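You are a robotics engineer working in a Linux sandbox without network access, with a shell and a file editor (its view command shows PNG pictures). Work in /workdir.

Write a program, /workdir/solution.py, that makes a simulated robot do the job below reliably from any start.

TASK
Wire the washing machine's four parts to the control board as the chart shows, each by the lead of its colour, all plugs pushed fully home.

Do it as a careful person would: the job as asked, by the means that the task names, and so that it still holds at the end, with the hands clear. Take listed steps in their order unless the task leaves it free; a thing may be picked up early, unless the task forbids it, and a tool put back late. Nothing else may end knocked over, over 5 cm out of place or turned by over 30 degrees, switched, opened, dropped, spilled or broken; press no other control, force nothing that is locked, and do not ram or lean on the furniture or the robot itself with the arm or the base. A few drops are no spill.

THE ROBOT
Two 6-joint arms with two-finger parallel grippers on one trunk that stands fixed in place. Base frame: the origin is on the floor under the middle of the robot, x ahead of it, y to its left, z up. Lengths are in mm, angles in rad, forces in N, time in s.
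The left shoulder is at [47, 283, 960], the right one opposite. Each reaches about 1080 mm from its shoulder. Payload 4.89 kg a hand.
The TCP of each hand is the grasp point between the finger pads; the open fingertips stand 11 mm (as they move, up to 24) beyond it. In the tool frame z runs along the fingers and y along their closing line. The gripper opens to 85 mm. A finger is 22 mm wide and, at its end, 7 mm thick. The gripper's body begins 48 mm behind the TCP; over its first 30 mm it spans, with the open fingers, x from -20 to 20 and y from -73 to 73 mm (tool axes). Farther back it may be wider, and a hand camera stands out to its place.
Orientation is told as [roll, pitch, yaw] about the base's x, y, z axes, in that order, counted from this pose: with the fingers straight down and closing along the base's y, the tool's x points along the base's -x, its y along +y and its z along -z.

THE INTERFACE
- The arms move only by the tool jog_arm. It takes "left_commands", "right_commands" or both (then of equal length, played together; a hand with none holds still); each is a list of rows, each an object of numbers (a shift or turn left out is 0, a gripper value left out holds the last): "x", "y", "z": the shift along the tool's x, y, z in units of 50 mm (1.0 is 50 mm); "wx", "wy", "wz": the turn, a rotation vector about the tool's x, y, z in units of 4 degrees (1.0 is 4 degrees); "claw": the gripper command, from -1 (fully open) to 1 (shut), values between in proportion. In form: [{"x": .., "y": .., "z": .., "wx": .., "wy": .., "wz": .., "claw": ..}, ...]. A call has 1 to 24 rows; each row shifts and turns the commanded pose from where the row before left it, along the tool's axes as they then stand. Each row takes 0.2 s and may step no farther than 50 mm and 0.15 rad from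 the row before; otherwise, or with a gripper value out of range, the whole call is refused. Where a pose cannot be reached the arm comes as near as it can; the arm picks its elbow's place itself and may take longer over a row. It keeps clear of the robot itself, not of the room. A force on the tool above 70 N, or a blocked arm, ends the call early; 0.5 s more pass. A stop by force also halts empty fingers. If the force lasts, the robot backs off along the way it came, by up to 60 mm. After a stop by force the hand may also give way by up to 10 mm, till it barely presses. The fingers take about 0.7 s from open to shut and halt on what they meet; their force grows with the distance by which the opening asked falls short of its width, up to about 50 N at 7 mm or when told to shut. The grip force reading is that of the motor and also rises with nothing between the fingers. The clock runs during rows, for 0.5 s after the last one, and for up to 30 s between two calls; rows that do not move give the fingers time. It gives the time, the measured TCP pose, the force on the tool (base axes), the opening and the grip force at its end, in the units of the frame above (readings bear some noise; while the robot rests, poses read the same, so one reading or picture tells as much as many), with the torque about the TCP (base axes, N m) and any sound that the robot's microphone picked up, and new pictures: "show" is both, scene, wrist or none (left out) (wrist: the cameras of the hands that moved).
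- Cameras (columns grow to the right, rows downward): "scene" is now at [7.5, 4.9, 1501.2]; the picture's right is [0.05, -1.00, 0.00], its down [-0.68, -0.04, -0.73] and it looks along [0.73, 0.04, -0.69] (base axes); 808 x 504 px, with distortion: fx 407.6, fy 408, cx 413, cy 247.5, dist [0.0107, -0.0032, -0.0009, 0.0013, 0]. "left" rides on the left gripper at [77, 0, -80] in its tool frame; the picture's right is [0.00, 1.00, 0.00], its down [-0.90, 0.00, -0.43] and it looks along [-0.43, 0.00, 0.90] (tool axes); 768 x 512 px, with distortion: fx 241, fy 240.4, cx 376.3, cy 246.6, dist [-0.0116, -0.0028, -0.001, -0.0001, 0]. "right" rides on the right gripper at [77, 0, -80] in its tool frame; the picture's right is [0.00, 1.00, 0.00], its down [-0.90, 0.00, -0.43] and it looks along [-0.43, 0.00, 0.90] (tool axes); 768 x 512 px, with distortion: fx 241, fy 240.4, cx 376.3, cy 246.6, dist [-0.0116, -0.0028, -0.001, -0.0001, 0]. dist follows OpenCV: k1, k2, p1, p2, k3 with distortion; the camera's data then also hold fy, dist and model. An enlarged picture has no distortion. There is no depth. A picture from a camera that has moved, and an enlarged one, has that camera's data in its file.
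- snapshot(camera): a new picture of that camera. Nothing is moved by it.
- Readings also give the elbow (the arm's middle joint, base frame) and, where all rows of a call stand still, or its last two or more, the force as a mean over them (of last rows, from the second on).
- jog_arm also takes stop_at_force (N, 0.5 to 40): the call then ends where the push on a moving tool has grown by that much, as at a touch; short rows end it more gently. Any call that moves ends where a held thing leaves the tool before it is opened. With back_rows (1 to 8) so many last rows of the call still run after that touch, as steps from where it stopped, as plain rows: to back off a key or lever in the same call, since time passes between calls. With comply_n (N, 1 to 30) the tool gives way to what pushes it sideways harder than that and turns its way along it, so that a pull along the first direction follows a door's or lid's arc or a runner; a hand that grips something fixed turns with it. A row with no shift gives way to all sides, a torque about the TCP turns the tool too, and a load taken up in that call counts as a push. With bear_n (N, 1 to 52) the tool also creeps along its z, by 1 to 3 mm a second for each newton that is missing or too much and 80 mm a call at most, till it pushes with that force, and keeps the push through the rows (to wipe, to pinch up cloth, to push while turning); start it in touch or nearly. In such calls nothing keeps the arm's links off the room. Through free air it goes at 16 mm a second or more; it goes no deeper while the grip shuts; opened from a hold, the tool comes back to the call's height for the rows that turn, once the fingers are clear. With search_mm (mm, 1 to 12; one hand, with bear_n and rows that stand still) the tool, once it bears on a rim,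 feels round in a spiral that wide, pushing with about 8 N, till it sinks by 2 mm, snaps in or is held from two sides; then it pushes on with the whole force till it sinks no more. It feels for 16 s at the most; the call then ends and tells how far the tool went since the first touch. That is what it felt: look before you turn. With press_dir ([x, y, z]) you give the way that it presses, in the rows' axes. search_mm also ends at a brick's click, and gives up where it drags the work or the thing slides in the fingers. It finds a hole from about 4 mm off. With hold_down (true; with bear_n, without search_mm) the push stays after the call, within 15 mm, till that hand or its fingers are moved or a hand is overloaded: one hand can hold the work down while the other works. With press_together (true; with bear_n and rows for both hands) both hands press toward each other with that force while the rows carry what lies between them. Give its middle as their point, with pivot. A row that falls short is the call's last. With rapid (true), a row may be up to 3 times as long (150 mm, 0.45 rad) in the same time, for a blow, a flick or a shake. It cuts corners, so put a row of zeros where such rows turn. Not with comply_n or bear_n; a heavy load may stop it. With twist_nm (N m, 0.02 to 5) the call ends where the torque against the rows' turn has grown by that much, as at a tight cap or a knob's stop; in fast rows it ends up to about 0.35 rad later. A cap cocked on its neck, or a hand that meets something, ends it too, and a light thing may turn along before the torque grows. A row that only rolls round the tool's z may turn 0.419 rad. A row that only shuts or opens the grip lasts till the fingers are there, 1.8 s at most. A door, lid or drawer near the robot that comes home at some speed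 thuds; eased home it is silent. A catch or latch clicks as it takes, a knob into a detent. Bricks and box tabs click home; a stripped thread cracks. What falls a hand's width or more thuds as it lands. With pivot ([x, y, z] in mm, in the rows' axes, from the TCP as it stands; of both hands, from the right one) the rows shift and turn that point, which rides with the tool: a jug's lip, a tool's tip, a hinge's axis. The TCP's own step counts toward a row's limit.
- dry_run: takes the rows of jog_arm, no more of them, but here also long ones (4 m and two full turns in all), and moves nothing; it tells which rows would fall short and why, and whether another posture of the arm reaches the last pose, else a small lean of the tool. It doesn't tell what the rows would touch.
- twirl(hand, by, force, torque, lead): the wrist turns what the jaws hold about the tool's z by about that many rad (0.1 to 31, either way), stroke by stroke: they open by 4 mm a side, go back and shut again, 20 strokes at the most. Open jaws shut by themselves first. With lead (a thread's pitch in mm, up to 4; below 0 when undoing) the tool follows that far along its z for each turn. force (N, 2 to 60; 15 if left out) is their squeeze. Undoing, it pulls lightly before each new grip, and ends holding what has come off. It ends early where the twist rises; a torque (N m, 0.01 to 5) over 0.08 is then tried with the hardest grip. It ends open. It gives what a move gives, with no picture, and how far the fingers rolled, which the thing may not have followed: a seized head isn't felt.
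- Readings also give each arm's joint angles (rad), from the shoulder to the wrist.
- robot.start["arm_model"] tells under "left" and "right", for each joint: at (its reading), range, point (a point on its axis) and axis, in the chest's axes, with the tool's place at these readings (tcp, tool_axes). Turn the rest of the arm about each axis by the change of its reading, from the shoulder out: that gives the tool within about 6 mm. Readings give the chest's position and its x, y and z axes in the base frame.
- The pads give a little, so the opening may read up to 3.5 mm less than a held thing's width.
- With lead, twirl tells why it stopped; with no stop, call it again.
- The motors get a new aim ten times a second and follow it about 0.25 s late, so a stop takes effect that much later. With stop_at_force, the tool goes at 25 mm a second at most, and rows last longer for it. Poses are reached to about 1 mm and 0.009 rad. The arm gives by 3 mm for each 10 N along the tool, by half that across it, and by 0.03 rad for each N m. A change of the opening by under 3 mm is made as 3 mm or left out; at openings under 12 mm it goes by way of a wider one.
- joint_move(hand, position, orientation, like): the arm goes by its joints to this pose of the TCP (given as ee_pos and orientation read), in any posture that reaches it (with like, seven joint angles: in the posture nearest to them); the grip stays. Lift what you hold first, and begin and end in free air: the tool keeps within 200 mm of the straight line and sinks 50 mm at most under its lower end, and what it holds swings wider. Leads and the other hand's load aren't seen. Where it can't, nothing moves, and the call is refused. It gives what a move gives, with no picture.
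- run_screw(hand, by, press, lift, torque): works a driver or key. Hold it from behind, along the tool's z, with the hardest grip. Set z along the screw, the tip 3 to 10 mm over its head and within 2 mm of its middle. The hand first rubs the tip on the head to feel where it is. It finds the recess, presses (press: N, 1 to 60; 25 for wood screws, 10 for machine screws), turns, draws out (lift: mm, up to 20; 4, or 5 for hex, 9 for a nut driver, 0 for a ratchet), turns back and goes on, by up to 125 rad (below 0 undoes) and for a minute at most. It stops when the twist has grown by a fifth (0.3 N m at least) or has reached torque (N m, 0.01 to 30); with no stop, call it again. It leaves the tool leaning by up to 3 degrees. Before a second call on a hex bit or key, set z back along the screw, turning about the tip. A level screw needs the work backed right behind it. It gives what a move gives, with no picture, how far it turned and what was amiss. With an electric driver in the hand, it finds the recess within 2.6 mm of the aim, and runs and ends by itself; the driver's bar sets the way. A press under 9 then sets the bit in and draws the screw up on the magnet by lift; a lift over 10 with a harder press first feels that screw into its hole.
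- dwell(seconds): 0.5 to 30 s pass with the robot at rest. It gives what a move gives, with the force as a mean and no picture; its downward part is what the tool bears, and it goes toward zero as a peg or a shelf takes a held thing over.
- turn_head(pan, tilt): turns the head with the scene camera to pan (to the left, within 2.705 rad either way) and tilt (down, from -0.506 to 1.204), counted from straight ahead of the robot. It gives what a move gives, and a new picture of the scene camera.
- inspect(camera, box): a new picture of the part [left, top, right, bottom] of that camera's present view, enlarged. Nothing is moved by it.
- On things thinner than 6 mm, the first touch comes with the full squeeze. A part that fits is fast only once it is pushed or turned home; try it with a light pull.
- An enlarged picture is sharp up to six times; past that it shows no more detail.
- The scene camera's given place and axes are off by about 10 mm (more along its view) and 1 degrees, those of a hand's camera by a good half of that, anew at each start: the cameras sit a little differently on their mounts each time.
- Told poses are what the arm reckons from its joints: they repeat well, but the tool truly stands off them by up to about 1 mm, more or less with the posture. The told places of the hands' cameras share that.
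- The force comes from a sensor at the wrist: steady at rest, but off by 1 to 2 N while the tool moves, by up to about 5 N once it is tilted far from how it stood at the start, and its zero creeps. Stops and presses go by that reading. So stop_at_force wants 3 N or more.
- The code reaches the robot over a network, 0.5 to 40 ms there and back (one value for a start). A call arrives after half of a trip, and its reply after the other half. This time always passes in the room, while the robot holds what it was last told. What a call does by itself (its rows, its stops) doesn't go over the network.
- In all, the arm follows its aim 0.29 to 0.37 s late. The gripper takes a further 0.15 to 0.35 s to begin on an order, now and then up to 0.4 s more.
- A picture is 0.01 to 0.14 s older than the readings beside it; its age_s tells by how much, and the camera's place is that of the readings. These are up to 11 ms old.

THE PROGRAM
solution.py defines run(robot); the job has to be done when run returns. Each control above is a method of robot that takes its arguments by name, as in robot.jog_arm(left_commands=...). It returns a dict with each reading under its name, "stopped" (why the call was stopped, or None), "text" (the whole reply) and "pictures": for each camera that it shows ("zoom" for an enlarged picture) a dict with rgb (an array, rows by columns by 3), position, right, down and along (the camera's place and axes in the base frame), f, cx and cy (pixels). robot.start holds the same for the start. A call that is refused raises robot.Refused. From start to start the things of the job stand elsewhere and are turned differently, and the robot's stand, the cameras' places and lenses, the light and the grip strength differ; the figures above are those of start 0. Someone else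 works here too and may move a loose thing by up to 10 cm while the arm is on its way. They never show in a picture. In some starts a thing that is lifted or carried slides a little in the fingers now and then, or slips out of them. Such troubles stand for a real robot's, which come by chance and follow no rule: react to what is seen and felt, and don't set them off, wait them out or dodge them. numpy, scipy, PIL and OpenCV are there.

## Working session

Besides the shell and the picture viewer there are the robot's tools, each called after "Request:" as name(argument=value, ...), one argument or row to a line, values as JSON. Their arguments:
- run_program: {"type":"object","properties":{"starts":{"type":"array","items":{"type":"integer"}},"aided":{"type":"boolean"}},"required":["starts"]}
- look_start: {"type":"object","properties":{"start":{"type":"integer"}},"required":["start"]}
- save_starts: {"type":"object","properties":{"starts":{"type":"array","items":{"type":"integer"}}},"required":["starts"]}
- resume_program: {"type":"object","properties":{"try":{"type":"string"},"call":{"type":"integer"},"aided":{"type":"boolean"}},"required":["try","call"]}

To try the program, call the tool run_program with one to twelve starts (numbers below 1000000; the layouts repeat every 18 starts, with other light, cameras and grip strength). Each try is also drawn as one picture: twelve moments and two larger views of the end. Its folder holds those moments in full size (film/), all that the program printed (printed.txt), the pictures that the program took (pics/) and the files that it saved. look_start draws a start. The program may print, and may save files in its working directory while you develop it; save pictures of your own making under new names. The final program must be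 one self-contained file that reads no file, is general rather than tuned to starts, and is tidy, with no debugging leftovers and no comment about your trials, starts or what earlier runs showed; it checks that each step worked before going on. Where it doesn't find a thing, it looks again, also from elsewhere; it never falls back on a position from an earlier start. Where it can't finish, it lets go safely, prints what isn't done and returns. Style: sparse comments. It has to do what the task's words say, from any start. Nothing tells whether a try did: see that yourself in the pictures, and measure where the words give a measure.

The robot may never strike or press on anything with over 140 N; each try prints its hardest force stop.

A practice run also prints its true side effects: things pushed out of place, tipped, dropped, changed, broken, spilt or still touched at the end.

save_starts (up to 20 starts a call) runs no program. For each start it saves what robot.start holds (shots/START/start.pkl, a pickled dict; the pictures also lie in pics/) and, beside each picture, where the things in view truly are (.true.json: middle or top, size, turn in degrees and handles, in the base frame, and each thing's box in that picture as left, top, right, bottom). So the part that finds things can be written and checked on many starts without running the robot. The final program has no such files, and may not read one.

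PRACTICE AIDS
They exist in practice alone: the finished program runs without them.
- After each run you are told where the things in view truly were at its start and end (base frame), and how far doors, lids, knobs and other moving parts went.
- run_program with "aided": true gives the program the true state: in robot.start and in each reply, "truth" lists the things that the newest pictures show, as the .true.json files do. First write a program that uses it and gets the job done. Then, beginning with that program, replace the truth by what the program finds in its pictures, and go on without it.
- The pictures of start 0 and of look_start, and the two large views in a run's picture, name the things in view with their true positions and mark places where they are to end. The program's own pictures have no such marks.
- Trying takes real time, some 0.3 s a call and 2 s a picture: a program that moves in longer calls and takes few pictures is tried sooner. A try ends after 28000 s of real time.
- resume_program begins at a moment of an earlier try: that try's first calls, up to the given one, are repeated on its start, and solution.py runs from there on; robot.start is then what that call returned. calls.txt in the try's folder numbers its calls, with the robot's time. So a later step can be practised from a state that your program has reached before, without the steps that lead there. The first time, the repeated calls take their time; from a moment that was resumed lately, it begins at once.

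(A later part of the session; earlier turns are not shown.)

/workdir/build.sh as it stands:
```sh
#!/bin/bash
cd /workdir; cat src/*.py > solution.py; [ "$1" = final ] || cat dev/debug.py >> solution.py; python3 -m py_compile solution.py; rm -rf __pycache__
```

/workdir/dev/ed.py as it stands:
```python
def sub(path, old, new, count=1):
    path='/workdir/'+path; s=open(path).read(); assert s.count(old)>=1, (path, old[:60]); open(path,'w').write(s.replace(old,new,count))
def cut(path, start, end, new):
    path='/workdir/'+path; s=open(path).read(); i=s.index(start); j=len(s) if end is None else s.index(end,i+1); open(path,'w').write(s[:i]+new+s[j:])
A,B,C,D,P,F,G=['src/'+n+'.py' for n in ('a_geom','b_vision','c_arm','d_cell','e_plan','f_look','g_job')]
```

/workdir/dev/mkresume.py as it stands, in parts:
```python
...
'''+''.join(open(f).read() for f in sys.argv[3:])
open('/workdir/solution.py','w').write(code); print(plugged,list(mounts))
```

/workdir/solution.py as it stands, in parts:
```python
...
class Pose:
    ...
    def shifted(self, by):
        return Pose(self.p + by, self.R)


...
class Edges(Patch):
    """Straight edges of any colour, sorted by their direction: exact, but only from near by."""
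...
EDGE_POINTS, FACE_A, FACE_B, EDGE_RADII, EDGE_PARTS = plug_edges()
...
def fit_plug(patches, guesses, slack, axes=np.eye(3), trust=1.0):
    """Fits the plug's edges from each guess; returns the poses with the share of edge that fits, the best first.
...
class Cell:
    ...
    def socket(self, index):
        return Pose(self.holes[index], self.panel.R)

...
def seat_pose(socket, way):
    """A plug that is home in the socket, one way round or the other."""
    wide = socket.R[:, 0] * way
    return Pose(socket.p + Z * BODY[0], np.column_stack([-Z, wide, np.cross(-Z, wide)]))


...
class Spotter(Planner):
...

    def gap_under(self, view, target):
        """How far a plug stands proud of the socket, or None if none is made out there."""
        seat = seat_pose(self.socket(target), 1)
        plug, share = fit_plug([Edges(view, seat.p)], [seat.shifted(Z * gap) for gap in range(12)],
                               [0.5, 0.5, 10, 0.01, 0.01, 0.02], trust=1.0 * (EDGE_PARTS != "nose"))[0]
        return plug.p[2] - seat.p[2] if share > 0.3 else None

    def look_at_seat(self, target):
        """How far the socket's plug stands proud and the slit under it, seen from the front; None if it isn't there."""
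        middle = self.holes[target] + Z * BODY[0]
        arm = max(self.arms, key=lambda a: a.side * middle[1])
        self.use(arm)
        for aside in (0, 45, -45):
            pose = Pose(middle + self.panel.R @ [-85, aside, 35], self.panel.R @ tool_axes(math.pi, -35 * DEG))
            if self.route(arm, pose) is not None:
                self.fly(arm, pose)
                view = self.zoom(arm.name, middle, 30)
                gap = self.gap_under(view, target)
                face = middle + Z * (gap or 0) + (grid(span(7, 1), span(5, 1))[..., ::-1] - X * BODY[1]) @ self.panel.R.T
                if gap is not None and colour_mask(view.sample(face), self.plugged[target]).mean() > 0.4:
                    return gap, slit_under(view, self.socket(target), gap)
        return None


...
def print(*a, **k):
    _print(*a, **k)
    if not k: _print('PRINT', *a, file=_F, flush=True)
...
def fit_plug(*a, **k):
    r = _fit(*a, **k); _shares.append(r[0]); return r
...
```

```bash
cd /workdir && python3 - <<'E'
exec(open('dev/ed.py').read())
cut(F,'    def gap_under(self, view, target):','    def look_at_seat','''    def gap_under(self, view, target):
        """How far a plug stands proud of the socket, or None if none is made out there."""
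        seat, axes = seat_pose(self.socket(target), 1), self.panel.R
        guesses = [seat.shifted(axes @ [0, aside, gap]) for gap in np.arange(-1, 12, 0.5) for aside in (-1, 0, 1)]
        slack, trust = [0.1, 2, 10, 0.05, 0.01, 0.02], 1.0 * (EDGE_PARTS != "nose")
        plug, share = fit_plug([Edges(view, seat.p)], guesses, slack, axes, trust)[0]
        return plug.p[2] - seat.p[2] if share > 0.3 else None

''')
E
./build.sh final; awk 'length>120' solution.py | wc -l; awk 'length>130' solution.py | wc -l; grep -c '"""' solution.py; grep -n '^\s*#' solution.py; python3 -m pyflakes solution.py 2>&1 | head; python3 -m black --version 2>&1 | head -1; python3 - <<'E'
import re,ast,collections
s=open('/workdir/solution.py').read(); t=ast.parse(s)
words=collections.Counter(re.findall(r'[A-Za-z_]\w*',re.sub(r'""".*?"""','',s,flags=re.S)))
for n in ast.walk(t):
    if isinstance(n,(ast.FunctionDef,ast.ClassDef)) and words[n.name]<2: print('unused def',n.name)
    if isinstance(n,ast.Attribute) and isinstance(n.ctx,ast.Store) and len(re.findall(r'\.'+n.attr+r'\b',s))<2: print('unused attr',n.attr)
    if isinstance(n,ast.FunctionDef):
        loads={m.id for m in ast.walk(n) if isinstance(m,ast.Name) and isinstance(m.ctx,ast.Load)}
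        stores={m.id for m in ast.walk(n) if isinstance(m,ast.Name) and isinstance(m.ctx,ast.Store)}|{a.arg for a in n.args.args}
        u=stores-loads-{'_','self'}
        if u: print('unused in',n.name,u)
for n in t.body:
    if isinstance(n,ast.Assign):
        for m in ast.walk(n):
            if isinstance(m,ast.Name) and isinstance(m.ctx,ast.Store) and words[m.id]<2: print('unused const',m.id)
E
```

```text
53
9
107
20:# Plug axes: toward the nose, across the wide side, across the thin side; origin in the body's middle.
28:# From plug to plug: a lead lying on the table, and one that stands up from a socket.
32:# Panel axes: away from the robot, along the row of sockets, up; origin amid the sockets' tops.
42:# A plug is carried with its middle this high over the table, and waits this far before its socket.
45:# Held this high, a lead hangs free.
51:# Hue range in degrees and least saturation.
898:        # The closing fingers turn a plug straight by this much.
909:        # The fingertip's rear corner dips beside the body; its front corner leaves room for a cable under it.
955:# `goal` is a socket's index or a pose on the table, `way` the tool's poses from the grasp to just short of it.
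python3.13: No module named pyflakes
python3.13: No module named black
unused def run
unused def __matmul__
unused in misses {'normals'}
unused in hoist_way {'lane', 'colour'}
unused in look_over_table {'count'}
```

```bash
cd /workdir && wc -l src/*.py && cat build.sh && cat src/g_job.py
```

```text
  125 src/a_geom.py
  384 src/b_vision.py
  142 src/c_arm.py
  233 src/d_cell.py
  360 src/e_plan.py
  141 src/f_look.py
  328 src/g_job.py
 1713 total
#!/bin/bash
cd /workdir; cat src/*.py > solution.py; [ "$1" = final ] || cat dev/debug.py >> solution.py; python3 -m py_compile solution.py; rm -rf __pycache__


class Handler(Spotter):
    """Picks the plugs up, carries them to their sockets and pushes them home."""

    def __init__(self, robot):
        super().__init__(robot)
        self.misses, self.doubtful = [], set()

    def note(self, socket, colour):
        """Keeps track of which sockets hold a plug; once all do, all are looked at."""
        self.plugged[socket] = colour
        self.plugged = {k: c for k, c in self.plugged.items() if c is not None}
        self.prospects.clear()
        if len(self.plugged) == len(SOCKET_ROW):
            self.doubtful.update(self.plugged)

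    def close_on(self, grasp, pose, colour):
        """Takes the open hand the last bit of the way and shuts it; returns the plug's pose in the tool's axes."""
        arm = grasp.arm
        arm.follow(line(arm.aim, pose.shifted(grasp.away * 20), 8.0))
        arm.follow(line(arm.aim, pose, 3.0), stop_at_force=7)
        if np.linalg.norm(arm.pose.p - pose.p) > 3 or abs(arm.shut() - grasp.width) > 1.4:
            width = arm.opening
            self.let_go(arm, grasp.opening, grasp.away * 45)
            raise Trouble(f"no clean grip on the {colour} plug (opening {width:.0f} mm)")
        arm.heard_snap = False
        grip = arm.pose.inverse() @ pose @ grasp.grip
        return Pose(grip.p * [1, 0, 1], grasp.grip.R)

    def approach(self, grasp):
        self.use(grasp.arm)
        grasp.arm.open_to(grasp.opening)
        self.fly(grasp.arm, grasp.pose.shifted(grasp.away * 70), grasp.pose.shifted(grasp.away * 32))

    def pick(self, grasp, plug, colour):
        self.approach(grasp)
        seen = self.look_again(grasp.arm, plug)
        if seen is None:
            self.misses.append(plug.p)
            raise Trouble(f"the {colour} plug isn't where it was")
        return self.close_on(grasp, seen @ plug.inverse() @ grasp.pose, colour)

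    def let_go(self, arm, opening, away):
        arm.open_to(opening)
        arm.travel(line(arm.aim, arm.aim.shifted(away), 10.0))

    def carry(self, arm, poses):
        went = arm.travel(poses, stop_at_force=18)
        if not arm.holds_plug:
            raise Trouble("the plug has slipped out of the fingers")
        if not went:
            raise Trouble(f"the {arm.name} arm was stopped: {arm.reply['stopped']}")

    def lay_down(self, arm, pose, way):
        self.carry(arm, way + line(way[-1], pose.shifted(Z * 16), 12.0))
        arm.follow(line(arm.aim, pose, 3.0), stop_at_force=6)
        self.let_go(arm, arm.opening + 12, Z * 50)

    def put_back(self, arm, grip, colour, tail):
        """Lays a plug that couldn't go in on the table in front of the panel."""
        held = arm.aim @ grip
        fallback = [(0, self.lying((-120, self.place(held)[1]), yaw * DEG)) for yaw in range(0, 360, 30)]
        for _, rest in self.resting_places(colour, held, tail) + fallback:
            landing = self.set_down(colour, arm, arm.aim, grip, rest, self.carry_way)
            if landing:
                return self.lay_down(arm, *landing)

    def enter(self, arm, grip, socket):
        """Comes in low from the front and lowers the nose into the hole, feeling for it if need be."""
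        def nose():
            return socket.local((arm.pose @ grip).at(NOSE_TIP * X))

        home = max((seat_pose(socket, way) @ grip.inverse() for way in (1, -1)), key=lambda pose: np.trace(pose.R.T @ arm.aim.R))
        if self.spare_reach(arm, home, hand_spheres(30), -1.5) < 1:
            return False
        gate, over = self.at_gate(home), home.shifted(Z * (NOSE_LENGTH + 4))
        arm.follow(line(arm.aim, over.shifted(socket.R[:, 0] * (GATE + 20)), 8.0))
        if arm.follow(line(arm.aim, over, 5.0), stop_at_force=12):
            arm.follow(line(arm.aim, home.shifted(Z * (NOSE_LENGTH - 11)), 1.5), stop_at_force=12)
            if nose()[2] > -4.4 and arm.holds_plug:
                arm.press_down(20, 3, search_mm=5)
            if nose()[2] < -4.4 and np.linalg.norm(nose()[:2]) < 7 and arm.holds_plug:
                return True
        up = arm.aim.shifted(Z * max(gate.p[2] - arm.aim.p[2], 0))
        self.carry(arm, line(arm.aim, up, 5.0) + line(up, gate, 10.0))
        return False

    def way_out(self, arm, start, front):
        """Corners of a way toward the robot that sinks as soon as there is room, and goes up only at its end."""
        corners, spheres = [start], hand_spheres(arm.opening)
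        while self.place(corners[-1])[0] > front:
            lower = corners[-1].shifted(self.panel.R @ [-3, 0, -10])
            roomy = self.spare_reach(arm, lower, spheres, 8) > 2 and self.spare_reach(arm, lower.shifted(-Z * 20), spheres, 0.1) > 2
            corners.append(lower if roomy else corners[-1].shifted(self.panel.R[:, 0] * -10))
        return corners + [corners[-1].shifted(Z * (self.table + 170 - corners[-1].p[2]))]

    def withdraw(self, arm):
        """Takes the empty hand out from the sockets; straight up, a knuckle would hook the leads that arch over it."""
        for rise, force, front in ((0, 6, -135), (24, 6, -175), (-12, 7, -175), (24, 9, -210), (20, 14, -210), (20, 20, -210)):
            step = arm.aim.shifted(Z * rise * (self.place(arm.aim)[0] > PANEL_FRONT))
            poses = through([arm.aim] + self.way_out(arm, step, front), 15.0)
            if self.passable(arm, [arm.aim] + poses, hand_spheres(arm.opening), -3):
                if arm.travel(poses, stop_at_force=force):
                    return
                self.doubtful.update(self.plugged if force > 7 else ())

    def leave_plug(self, arm, socket):
        """Lets go of a seated plug, draws the fingers past its side and takes the hand out."""
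        start, outward = arm.aim, unit(-arm.aim.R[:, 2] * [1, 1, 0])
        lower, upper = fingertip_corners(start) - socket.p
        clear = start.shifted(outward * (BODY[2] + 3 - upper @ outward) + Z * max(20 - lower[2], 0))
        arm.open_to(27)
        arm.travel(through([start] + [clear.shifted(self.panel.R[:, 0] * u) for u in (-2, -30)], 5.0), stop_at_force=8)
        self.withdraw(arm)

    def press_on_back(self, arm, socket):
        """Pushes with the fingertips on the plug's back, astride its sleeve, so that nothing can slide."""
        above = arm.aim.shifted(socket.p + Z * (2 * BODY[0] + NOSE_LENGTH) - fingertip_corners(arm.aim)[0])
        arm.open_to(24)
        if arm.travel(line(arm.aim, above, 4.0), stop_at_force=12):
            arm.open_to(8)
            arm.press_down(36, 8)
            if not arm.heard_snap:
                arm.press_down(52)
            arm.press_down(2, 3)

    def push_home(self, arm, target):
        """Pushes straight down, harder each time, till the plug snaps; then lets go and draws back to the front."""
        for force in (30, 38):
            arm.press_down(force)
            if arm.heard_snap or arm.reply["stopped"]:
                break
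        arm.press_down(2, 3)
        if not arm.heard_snap:
            self.press_on_back(arm, self.socket(target))
        if not arm.heard_snap:
            self.doubtful.add(target)
        self.leave_plug(arm, self.socket(target))

    def plug_in(self, move, grip, colour, tail):
        arm = move.grasp.arm
        self.carry(arm, move.way)
        for _ in range(2):
            measured = self.measure_grip(arm, grip)
            if measured is not None and self.enter(arm, measured, self.socket(move.goal)):
                self.note(move.goal, colour)
                return self.push_home(arm, move.goal)
        self.put_back(arm, grip, colour, tail)
        raise Trouble(f"the {colour} plug hasn't found its socket")

    def press_again(self, socket, gap):
        self.setbacks[socket] += 1
        self.doubtful.update(self.plugged)
        for grasp in self.front_grasps(socket, gap)[:1]:
            self.approach(grasp)
            self.close_on(grasp, grasp.pose, self.plugged[socket])
            self.push_home(grasp.arm, socket)

    def unplug(self, colour):
        """Frees a lead whose loose plug can't be got at: pulls its other plug out and hoists the lead by that."""
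        socket = self.anchor(colour)
        self.doubtful.add(socket)
        places = sorted(self.laid_out_places(colour, seat_pose(self.socket(socket), 1)), key=lambda option: option[0])
        for (_, rest), grasp in itertools.product(places, self.front_grasps(socket, 0)):
            arm, out = grasp.arm, grasp.pose.shifted(Z * 52)
            landing = self.set_down(colour, arm, out, grasp.grip, rest, self.hoist_way)
            if landing:
                self.approach(grasp)
                self.close_on(grasp, grasp.pose, colour)
                if not arm.travel(line(arm.aim, out, 3.0)) or not arm.holds_plug:
                    raise Trouble(f"the {colour} plug doesn't come out")
                self.note(socket, None)
                return self.lay_down(arm, *landing)
        raise Trouble(f"the {colour} lead can't be freed")

    def stand_clear(self):
        """Sets down whatever a hand holds and takes both hands away."""
        for arm in self.arms:
            try:
                if arm.opening < 22:
                    if arm.holds_plug:
                        arm.travel(line(arm.aim, arm.aim.shifted(Z * (self.table + 30 - arm.aim.p[2])), 10.0), stop_at_force=6)
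                    arm.open_to(30)
                if self.wiring and self.place(arm.aim)[0] > PANEL_FRONT and arm.aim.p[2] < self.table + 150:
                    self.withdraw(arm)
                self.park(arm)
            except (Trouble, self.robot.Refused) as trouble:
                print(trouble)


class Wirer(Handler):
    """Decides what to do next till every plug is seen to be home."""

    def __init__(self, robot):
        super().__init__(robot)
        self.in_hand = None

    def prepare(self):
        for arm in self.arms:
            self.park(arm)
        self.find_panel()
        labels = self.survey()
        self.align_scene_camera()
        self.find_table_edge()
        self.wiring = self.read_wiring(labels)

    def missed(self, spot):
        return sum(np.linalg.norm(spot.p - place) < 25 for place in self.misses)

    def ends(self, colour, spots):
        """Each loose plug of the lead that is worth a try, with its other loose plug or with None."""
        def tail(spot):
            unseen = spot @ Pose(-X * LEAD_LENGTH, turned(Z * math.pi))
            return next((s for s in spots if s is not spot), unseen) if self.anchor(colour) is None else None

        return [(colour, spot, tail(spot)) for spot in spots if self.missed(spot) < 2]

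    def standing_in(self, plug, colour):
        """The free socket of its own that the plug stands in, or None."""
        return next((k for k in self.free_sockets(colour) if plug.R[2, 0] < -0.85 and np.linalg.norm(plug.p - self.holes[k]) < 25), None)

    def choose_move(self, colour, plug, tail):
        """The best move for this end, and whether it only takes the lead off another."""
        move = self.best_move(colour, plug, tail)
        if tail is None or colour in self.on_panel or (colour == self.in_hand and not self.covered(colour)):
            return move, False
        swing = self.uncrossing_move(colour, plug)
        return cheapest(move, swing), swing.cost < move.cost

    def urgency(self, colour, spot, tail):
        """The lower, the sooner this end is gone for."""
        doubt = 5 * self.missed(spot) + self.setbacks[colour] / 2
        if self.standing_in(spot, colour) is not None:
            return doubt - 1
        return doubt + min(self.choose_move(colour, spot, tail)[0].cost, 40)

    def next_end(self):
        """The end to go for. A lead that has fallen on the panel comes first, and one that is begun is finished."""
        left = [colour for colour in COLOURS if self.free_sockets(colour)]
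        for shift in (None, 0, 110, -80):
            spots = self.look_over_table(shift)
            patient = [c for c in left if self.setbacks[c] < 6]
            strewn = [c for c in patient if c in self.on_panel and self.anchor(c) is None and self.ends(c, spots[c])]
            begun = [c for c in patient if (self.anchor(c) is not None or c == self.in_hand) and not self.covered(c)]
            ends = [end for colour in strewn or begun or left for end in self.ends(colour, spots[colour])]
            if ends:
                return ends[0] if len(ends) == 1 else min(ends, key=lambda end: self.urgency(*end))
            stuck = [c for c in begun or left if self.anchor(c) is not None]
            if stuck and shift is not None:
                return stuck[0], None, None
        self.in_hand = None
        self.misses.clear()
        self.setbacks["lost"] += 1
        raise Trouble("no loose plug is in sight")

    def attempt(self, colour, spot, tail):
        """One go at a loose plug: into its socket if it can, else to a better place."""
        socket = self.standing_in(spot, colour)
        if socket is not None:
            self.misses.append(spot.p)
            self.doubtful.add(socket)
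            return self.note(socket, colour)
        plug = self.look_closely(spot.p, colour)
        if plug is None:
            self.misses.append(spot.p)
            raise Trouble(f"the {colour} plug can't be made out")
        move, uncrossing = self.choose_move(colour, plug, tail)
        if move.grasp is None:
            self.misses += [spot.p] * 2
            raise Trouble(f"the {colour} plug can't be reached")
        self.setbacks[colour, move.grasp.kind] += 0.6
        grip = self.pick(move.grasp, plug, colour)
        self.in_hand = None if uncrossing or (tail is not None and colour in self.on_panel) else colour
        if isinstance(move.goal, Pose):
            self.setbacks[colour, "uncrossed" if uncrossing else "shifted"] += 1
            self.lay_down(move.grasp.arm, move.goal, move.way)
        else:
            self.plug_in(move, grip, colour, tail)
        self.setbacks[colour, move.grasp.kind] -= 0.6

    def check_plugs(self):
        """Looks at the doubtful plugs and presses those again that stand higher than the rest or show a slit."""
        looks = {k: self.look_at_seat(k) for k in sorted(self.doubtful) if k in self.plugged}
        seen = {k: look for k, look in looks.items() if look is not None}
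        usual = np.median([min(gap, 0.8) for gap, _ in seen.values()] + [0.4])
        proud = {k: gap for k, (gap, slit) in seen.items()
                 if gap > usual + 1.5 or (self.setbacks[k] < 2 and (gap > usual + 0.75 or slit > 0.62))}
        self.doubtful = set(proud)
        for k in sorted(set(looks) - set(seen)):
            print(f"the {self.plugged[k]} plug isn't in its socket")
            self.note(k, None)
        for k, gap in proud.items():
            self.press_again(k, gap)

    def advance(self):
        if not self.wiring:
            self.prepare()
        elif self.doubtful:
            self.check_plugs()
        else:
            colour, spot, tail = self.next_end()
            self.setbacks[colour] += 1
            if spot is None:
                self.unplug(colour)
                self.misses.clear()
            else:
                self.attempt(colour, spot, tail)
                self.setbacks[colour] -= 1

    def undone(self):
        return [c for c in COLOURS if not self.wiring or self.free_sockets(c) or self.doubtful & set(self.wiring[c])]

    def wire(self):
        for _ in range(50):
            if not self.undone() or self.setbacks["lost"] > 2:
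                break
            try:
                self.advance()
            except (Trouble, self.robot.Refused) as trouble:
                print(trouble)
                self.stand_clear()
        self.stand_clear()
        print(f"not wired: {', '.join(self.undone())}" if self.undone() else "all four leads are wired")


def run(robot):
    Wirer(robot).wire()
```

```bash
cd /workdir && cat src/f_look.py
```

```text
class Spotter(Planner):
    """Finds the plugs: on the table, in the fingers and in their sockets."""

    def __init__(self, robot):
        super().__init__(robot)
        self.fixtures, self.eyes = {}, []

    def rough_pose(self, view, point, colour):
        """A plug's likely pose from one far picture: in its socket, over the table's edge, on the panel or on the table."""
        for k in self.wiring[colour]:
            seat = seat_pose(self.socket(k), 1).shifted(Z * 3)
            if np.linalg.norm(along_sight(view, point, Z, seat.p) - seat.p) < 16:
                return None if k in self.plugged else seat
        u, v, _ = self.panel.local(point)
        if u < self.table_edge - 15:
            slope = self.panel @ Pose([self.table_edge, 0, BODY[2] - SOCKET_OVER_TABLE], plug_axes(math.pi, -0.9, 0))
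            return Pose(along_sight(view, point, slope.R[:, 2], slope.p), slope.R)
        if u > PANEL_FRONT + 10 and abs(v) < PANEL_END + 5:
            point = along_sight(view, point, Z, self.panel.p + Z * (BODY[2] - SOCKET_OVER_PANEL))
        guesses = [Pose(point, plug_axes(yaw * DEG, 0, 0)) for yaw in range(0, 360, 20)]
        plug = fit_plug([Silhouette(view, point, colour, 40.0, 0.4)], guesses, [30, 30, 1, 0.01, 0.01, 1])[0][0]
        behind = grid(np.arange(-45, -24, 1.0), span(14, 1.0))
        return max((plug, Pose(plug.p, turned(Z * math.pi) @ plug.R)), key=lambda pose: colour_mask(view.sample(pose.at(behind)), colour).sum())

    def from_above(self, arm, shift):
        self.fly(arm, self.within_reach(arm, self.panel @ Pose([shift - 100, arm.side * 220, 300], tool_axes(math.pi, 10 * DEG))))
        view = self.snapshot(arm.name)
        self.park(arm)
        return view

    def look_over_table(self, shift=None):
        """Rough poses of the loose plugs by colour, from the head or, with a shift, from the hands; notes where the leads lie."""
        for arm in self.arms:
            self.park(arm)
        halves = [self.zoom("scene", [self.panel.at([u, arm.side * v, -40]) for u in (-300, 100) for v in (-20, 620)], 20)
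                  if shift is None else self.from_above(arm, shift) for arm in self.arms[::-1]]
        flat = grid(np.arange(-400, 170, 1.0), span(680, 1.0)) + Z * (BODY[2] - SOCKET_OVER_TABLE)
        places, left = self.panel.at(flat), flat[..., 1] > 0
        image = np.where(left[..., None], halves[1].sample(places), halves[0].sample(places))
        over_panel = (flat[..., 0] > PANEL_FRONT + 3) & (abs(flat[..., 1]) < PANEL_END + 25)
        among_sockets = (abs(flat[..., 0] - 50) < 60) & (abs(flat[..., 1]) < PANEL_END - 20)
        plugs, masks = {}, {}
        for colour in COLOURS:
            mask = cv2.morphologyEx(colour_mask(image, colour), cv2.MORPH_CLOSE, disc(1))
            masks[colour] = mask & ~over_panel
            if shift is None:
                mask &= 1 - self.fixtures.setdefault(colour, cv2.dilate(mask & over_panel, disc(3)) & (abs(flat[..., 1]) < PANEL_END))
                strewn = flat[(cv2.morphologyEx(mask, cv2.MORPH_OPEN, disc(1)) & among_sockets) > 0]
                self.on_panel.pop(colour, None)
                if len(strewn) > 250:
                    self.on_panel[colour] = strewn[:, 1].mean()
            else:
                mask = masks[colour]
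            count, _, stats, middles = cv2.connectedComponentsWithStats(cv2.erode(mask, disc(5), borderValue=0))
            found = [np.rint(middles[k]).astype(int) for k in np.argsort(-stats[:, cv2.CC_STAT_AREA])
                     if k > 0 and 15 < stats[k, cv2.CC_STAT_AREA] < 900]
            poses = [self.rough_pose(halves[int(left[i, j])], places[i, j], colour) for j, i in found[:4]]
            plugs[colour] = [pose for pose in poses if pose is not None]
        self.eyes = [view.pose.p for view in halves]
        self.leads = {colour: flat[::2, ::2][mask[::2, ::2] > 0][:, :2] for colour, mask in masks.items()}
        self.crossings = [Crossing(upper, lower, flat[pixel][:2]) for upper, lower, pixel in find_crossings(masks)
                          if self.free_sockets(upper) and self.free_sockets(lower)]
        for colour in COLOURS:
            others, nowhere = [c for c in COLOURS if c != colour], [[1e4, 1e4]]
            self.other_leads[colour] = cKDTree(np.vstack([self.leads[c] for c in others] + nowhere))
            self.other_plugs[colour] = cKDTree([self.place(plug @ Pose(X * x, np.eye(3)))
                                                for c in others for plug in plugs[c] for x in (0, 15)] + nowhere)
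        return plugs

    def viewpoints(self, arm, point):
        """Poses from which the hand's camera looks at the point from several sides."""
        for u, v, tilt in ((-45, 130, 0), (-45, -130, 0), (-140, 0, -20), (40, 0, 15), (-120, 110, -15), (-120, -110, -15)):
            axes = self.panel.R @ tool_axes(math.pi, tilt * DEG)
            eye = np.r_[(point + self.panel.R @ [u, arm.side * v, 0])[:2], 0]
            place = np.r_[(eye - axes @ self.brackets[arm.name].p)[:2], self.cruise]
            yield self.within_reach(arm, Pose(place, axes))

    def look_closely(self, near, colour):
        """The plug's pose from several pictures by the nearer hand, or None."""
        def plausible(place):
            off_sight = min(np.linalg.norm(np.cross(place - near, unit(near - eye))) for eye in self.eyes)
            return (off_sight < 25 and np.linalg.norm(place - near) < 120 and self.clearance(place[None], 0) > 0.5
                    and all(np.linalg.norm(place - self.holes[k] - Z * BODY[0]) > 15 for k in self.plugged))

        arm, views = max(self.arms, key=lambda a: a.side * near[1]), []
        self.use(arm)
        for pose in self.viewpoints(arm, near):
            if self.route(arm, pose) is not None:
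                self.fly(arm, pose)
                views.append(self.zoom(arm.name, near, 55))
                if len(views) > 2:
                    plug, share = locate_plug(views[-3:], near, colour, self.table, plausible)
                    if plug is None or share > max(0.74 - 0.08 * len(views), 0.36):
                        return plug
        return None

    def look_again(self, arm, plug):
        """The plug's pose as the hand's camera sees it just before the grasp, or None if it is gone."""
        guesses = [plug.shifted([dx, dy, 0]) for dx in span(6, 1.2) for dy in span(6, 1.2)]
        plug, share = fit_plug([Edges(self.zoom(arm.name, plug.p, 38), plug.p)], guesses, [5, 5, 0.1, 0.005, 0.005, 0.1])[0]
        return plug if share > 0.48 else None

    def measure_grip(self, arm, grip):
        """The held plug's pose in the tool's axes, or None; it may have slid or tipped since `grip` was taken."""
        held = arm.pose @ grip
        view, closing = self.zoom(arm.name, held.p, 30), arm.pose.R[:, 1]
        across = unit(np.cross(closing, held.p - view.pose.p))
        pinched = (EDGE_PARTS == "body") & (abs(np.cross(FACE_A, FACE_B) @ grip.R[1]) < 0.5)
        pads = Pose(Z * 20, np.eye(3))
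        guesses = [(arm.pose @ Pose(pads.p, turned(Y * tip * DEG)) @ pads.inverse() @ grip).shifted(across * slide)
                   for slide in span(10, 1) for tip in span(28, 4)]
        fits = fit_plug([Edges(view, held.p)], guesses, [10, 1, 0.6, 0.005, 0.2, 0.05],
                        np.column_stack([across, closing, np.cross(across, closing)]), 1.0 - pinched)
        plug, share = max(fits, key=lambda fit: fit[1] - 0.2 * abs(angle_about(closing, held.R[:, 0], fit[0].R[:, 0])))
        return arm.pose.inverse() @ plug if share > 0.45 else None

    def gap_under(self, view, target):
        """How far a plug stands proud of the socket, or None if none is made out there."""
        seat, axes = seat_pose(self.socket(target), 1), self.panel.R
        guesses = [seat.shifted(axes @ [0, aside, gap]) for gap in np.arange(-1, 12, 0.5) for aside in (-1, 0, 1)]
        slack, trust = [0.1, 2, 10, 0.05, 0.01, 0.02], 1.0 * (EDGE_PARTS != "nose")
        plug, share = fit_plug([Edges(view, seat.p)], guesses, slack, axes, trust)[0]
        return plug.p[2] - seat.p[2] if share > 0.3 else None

    def look_at_seat(self, target):
        """How far the socket's plug stands proud and the slit under it, seen from the front; None if it isn't there."""
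        middle = self.holes[target] + Z * BODY[0]
        arm = max(self.arms, key=lambda a: a.side * middle[1])
        self.use(arm)
        for aside in (0, 45, -45):
            pose = Pose(middle + self.panel.R @ [-85, aside, 35], self.panel.R @ tool_axes(math.pi, -35 * DEG))
            if self.route(arm, pose) is not None:
                self.fly(arm, pose)
                view = self.zoom(arm.name, middle, 30)
                gap = self.gap_under(view, target)
                face = middle + Z * (gap or 0) + (grid(span(7, 1), span(5, 1))[..., ::-1] - X * BODY[1]) @ self.panel.R.T
                if gap is not None and colour_mask(view.sample(face), self.plugged[target]).mean() > 0.4:
                    return gap, slit_under(view, self.socket(target), gap)
        return None
```

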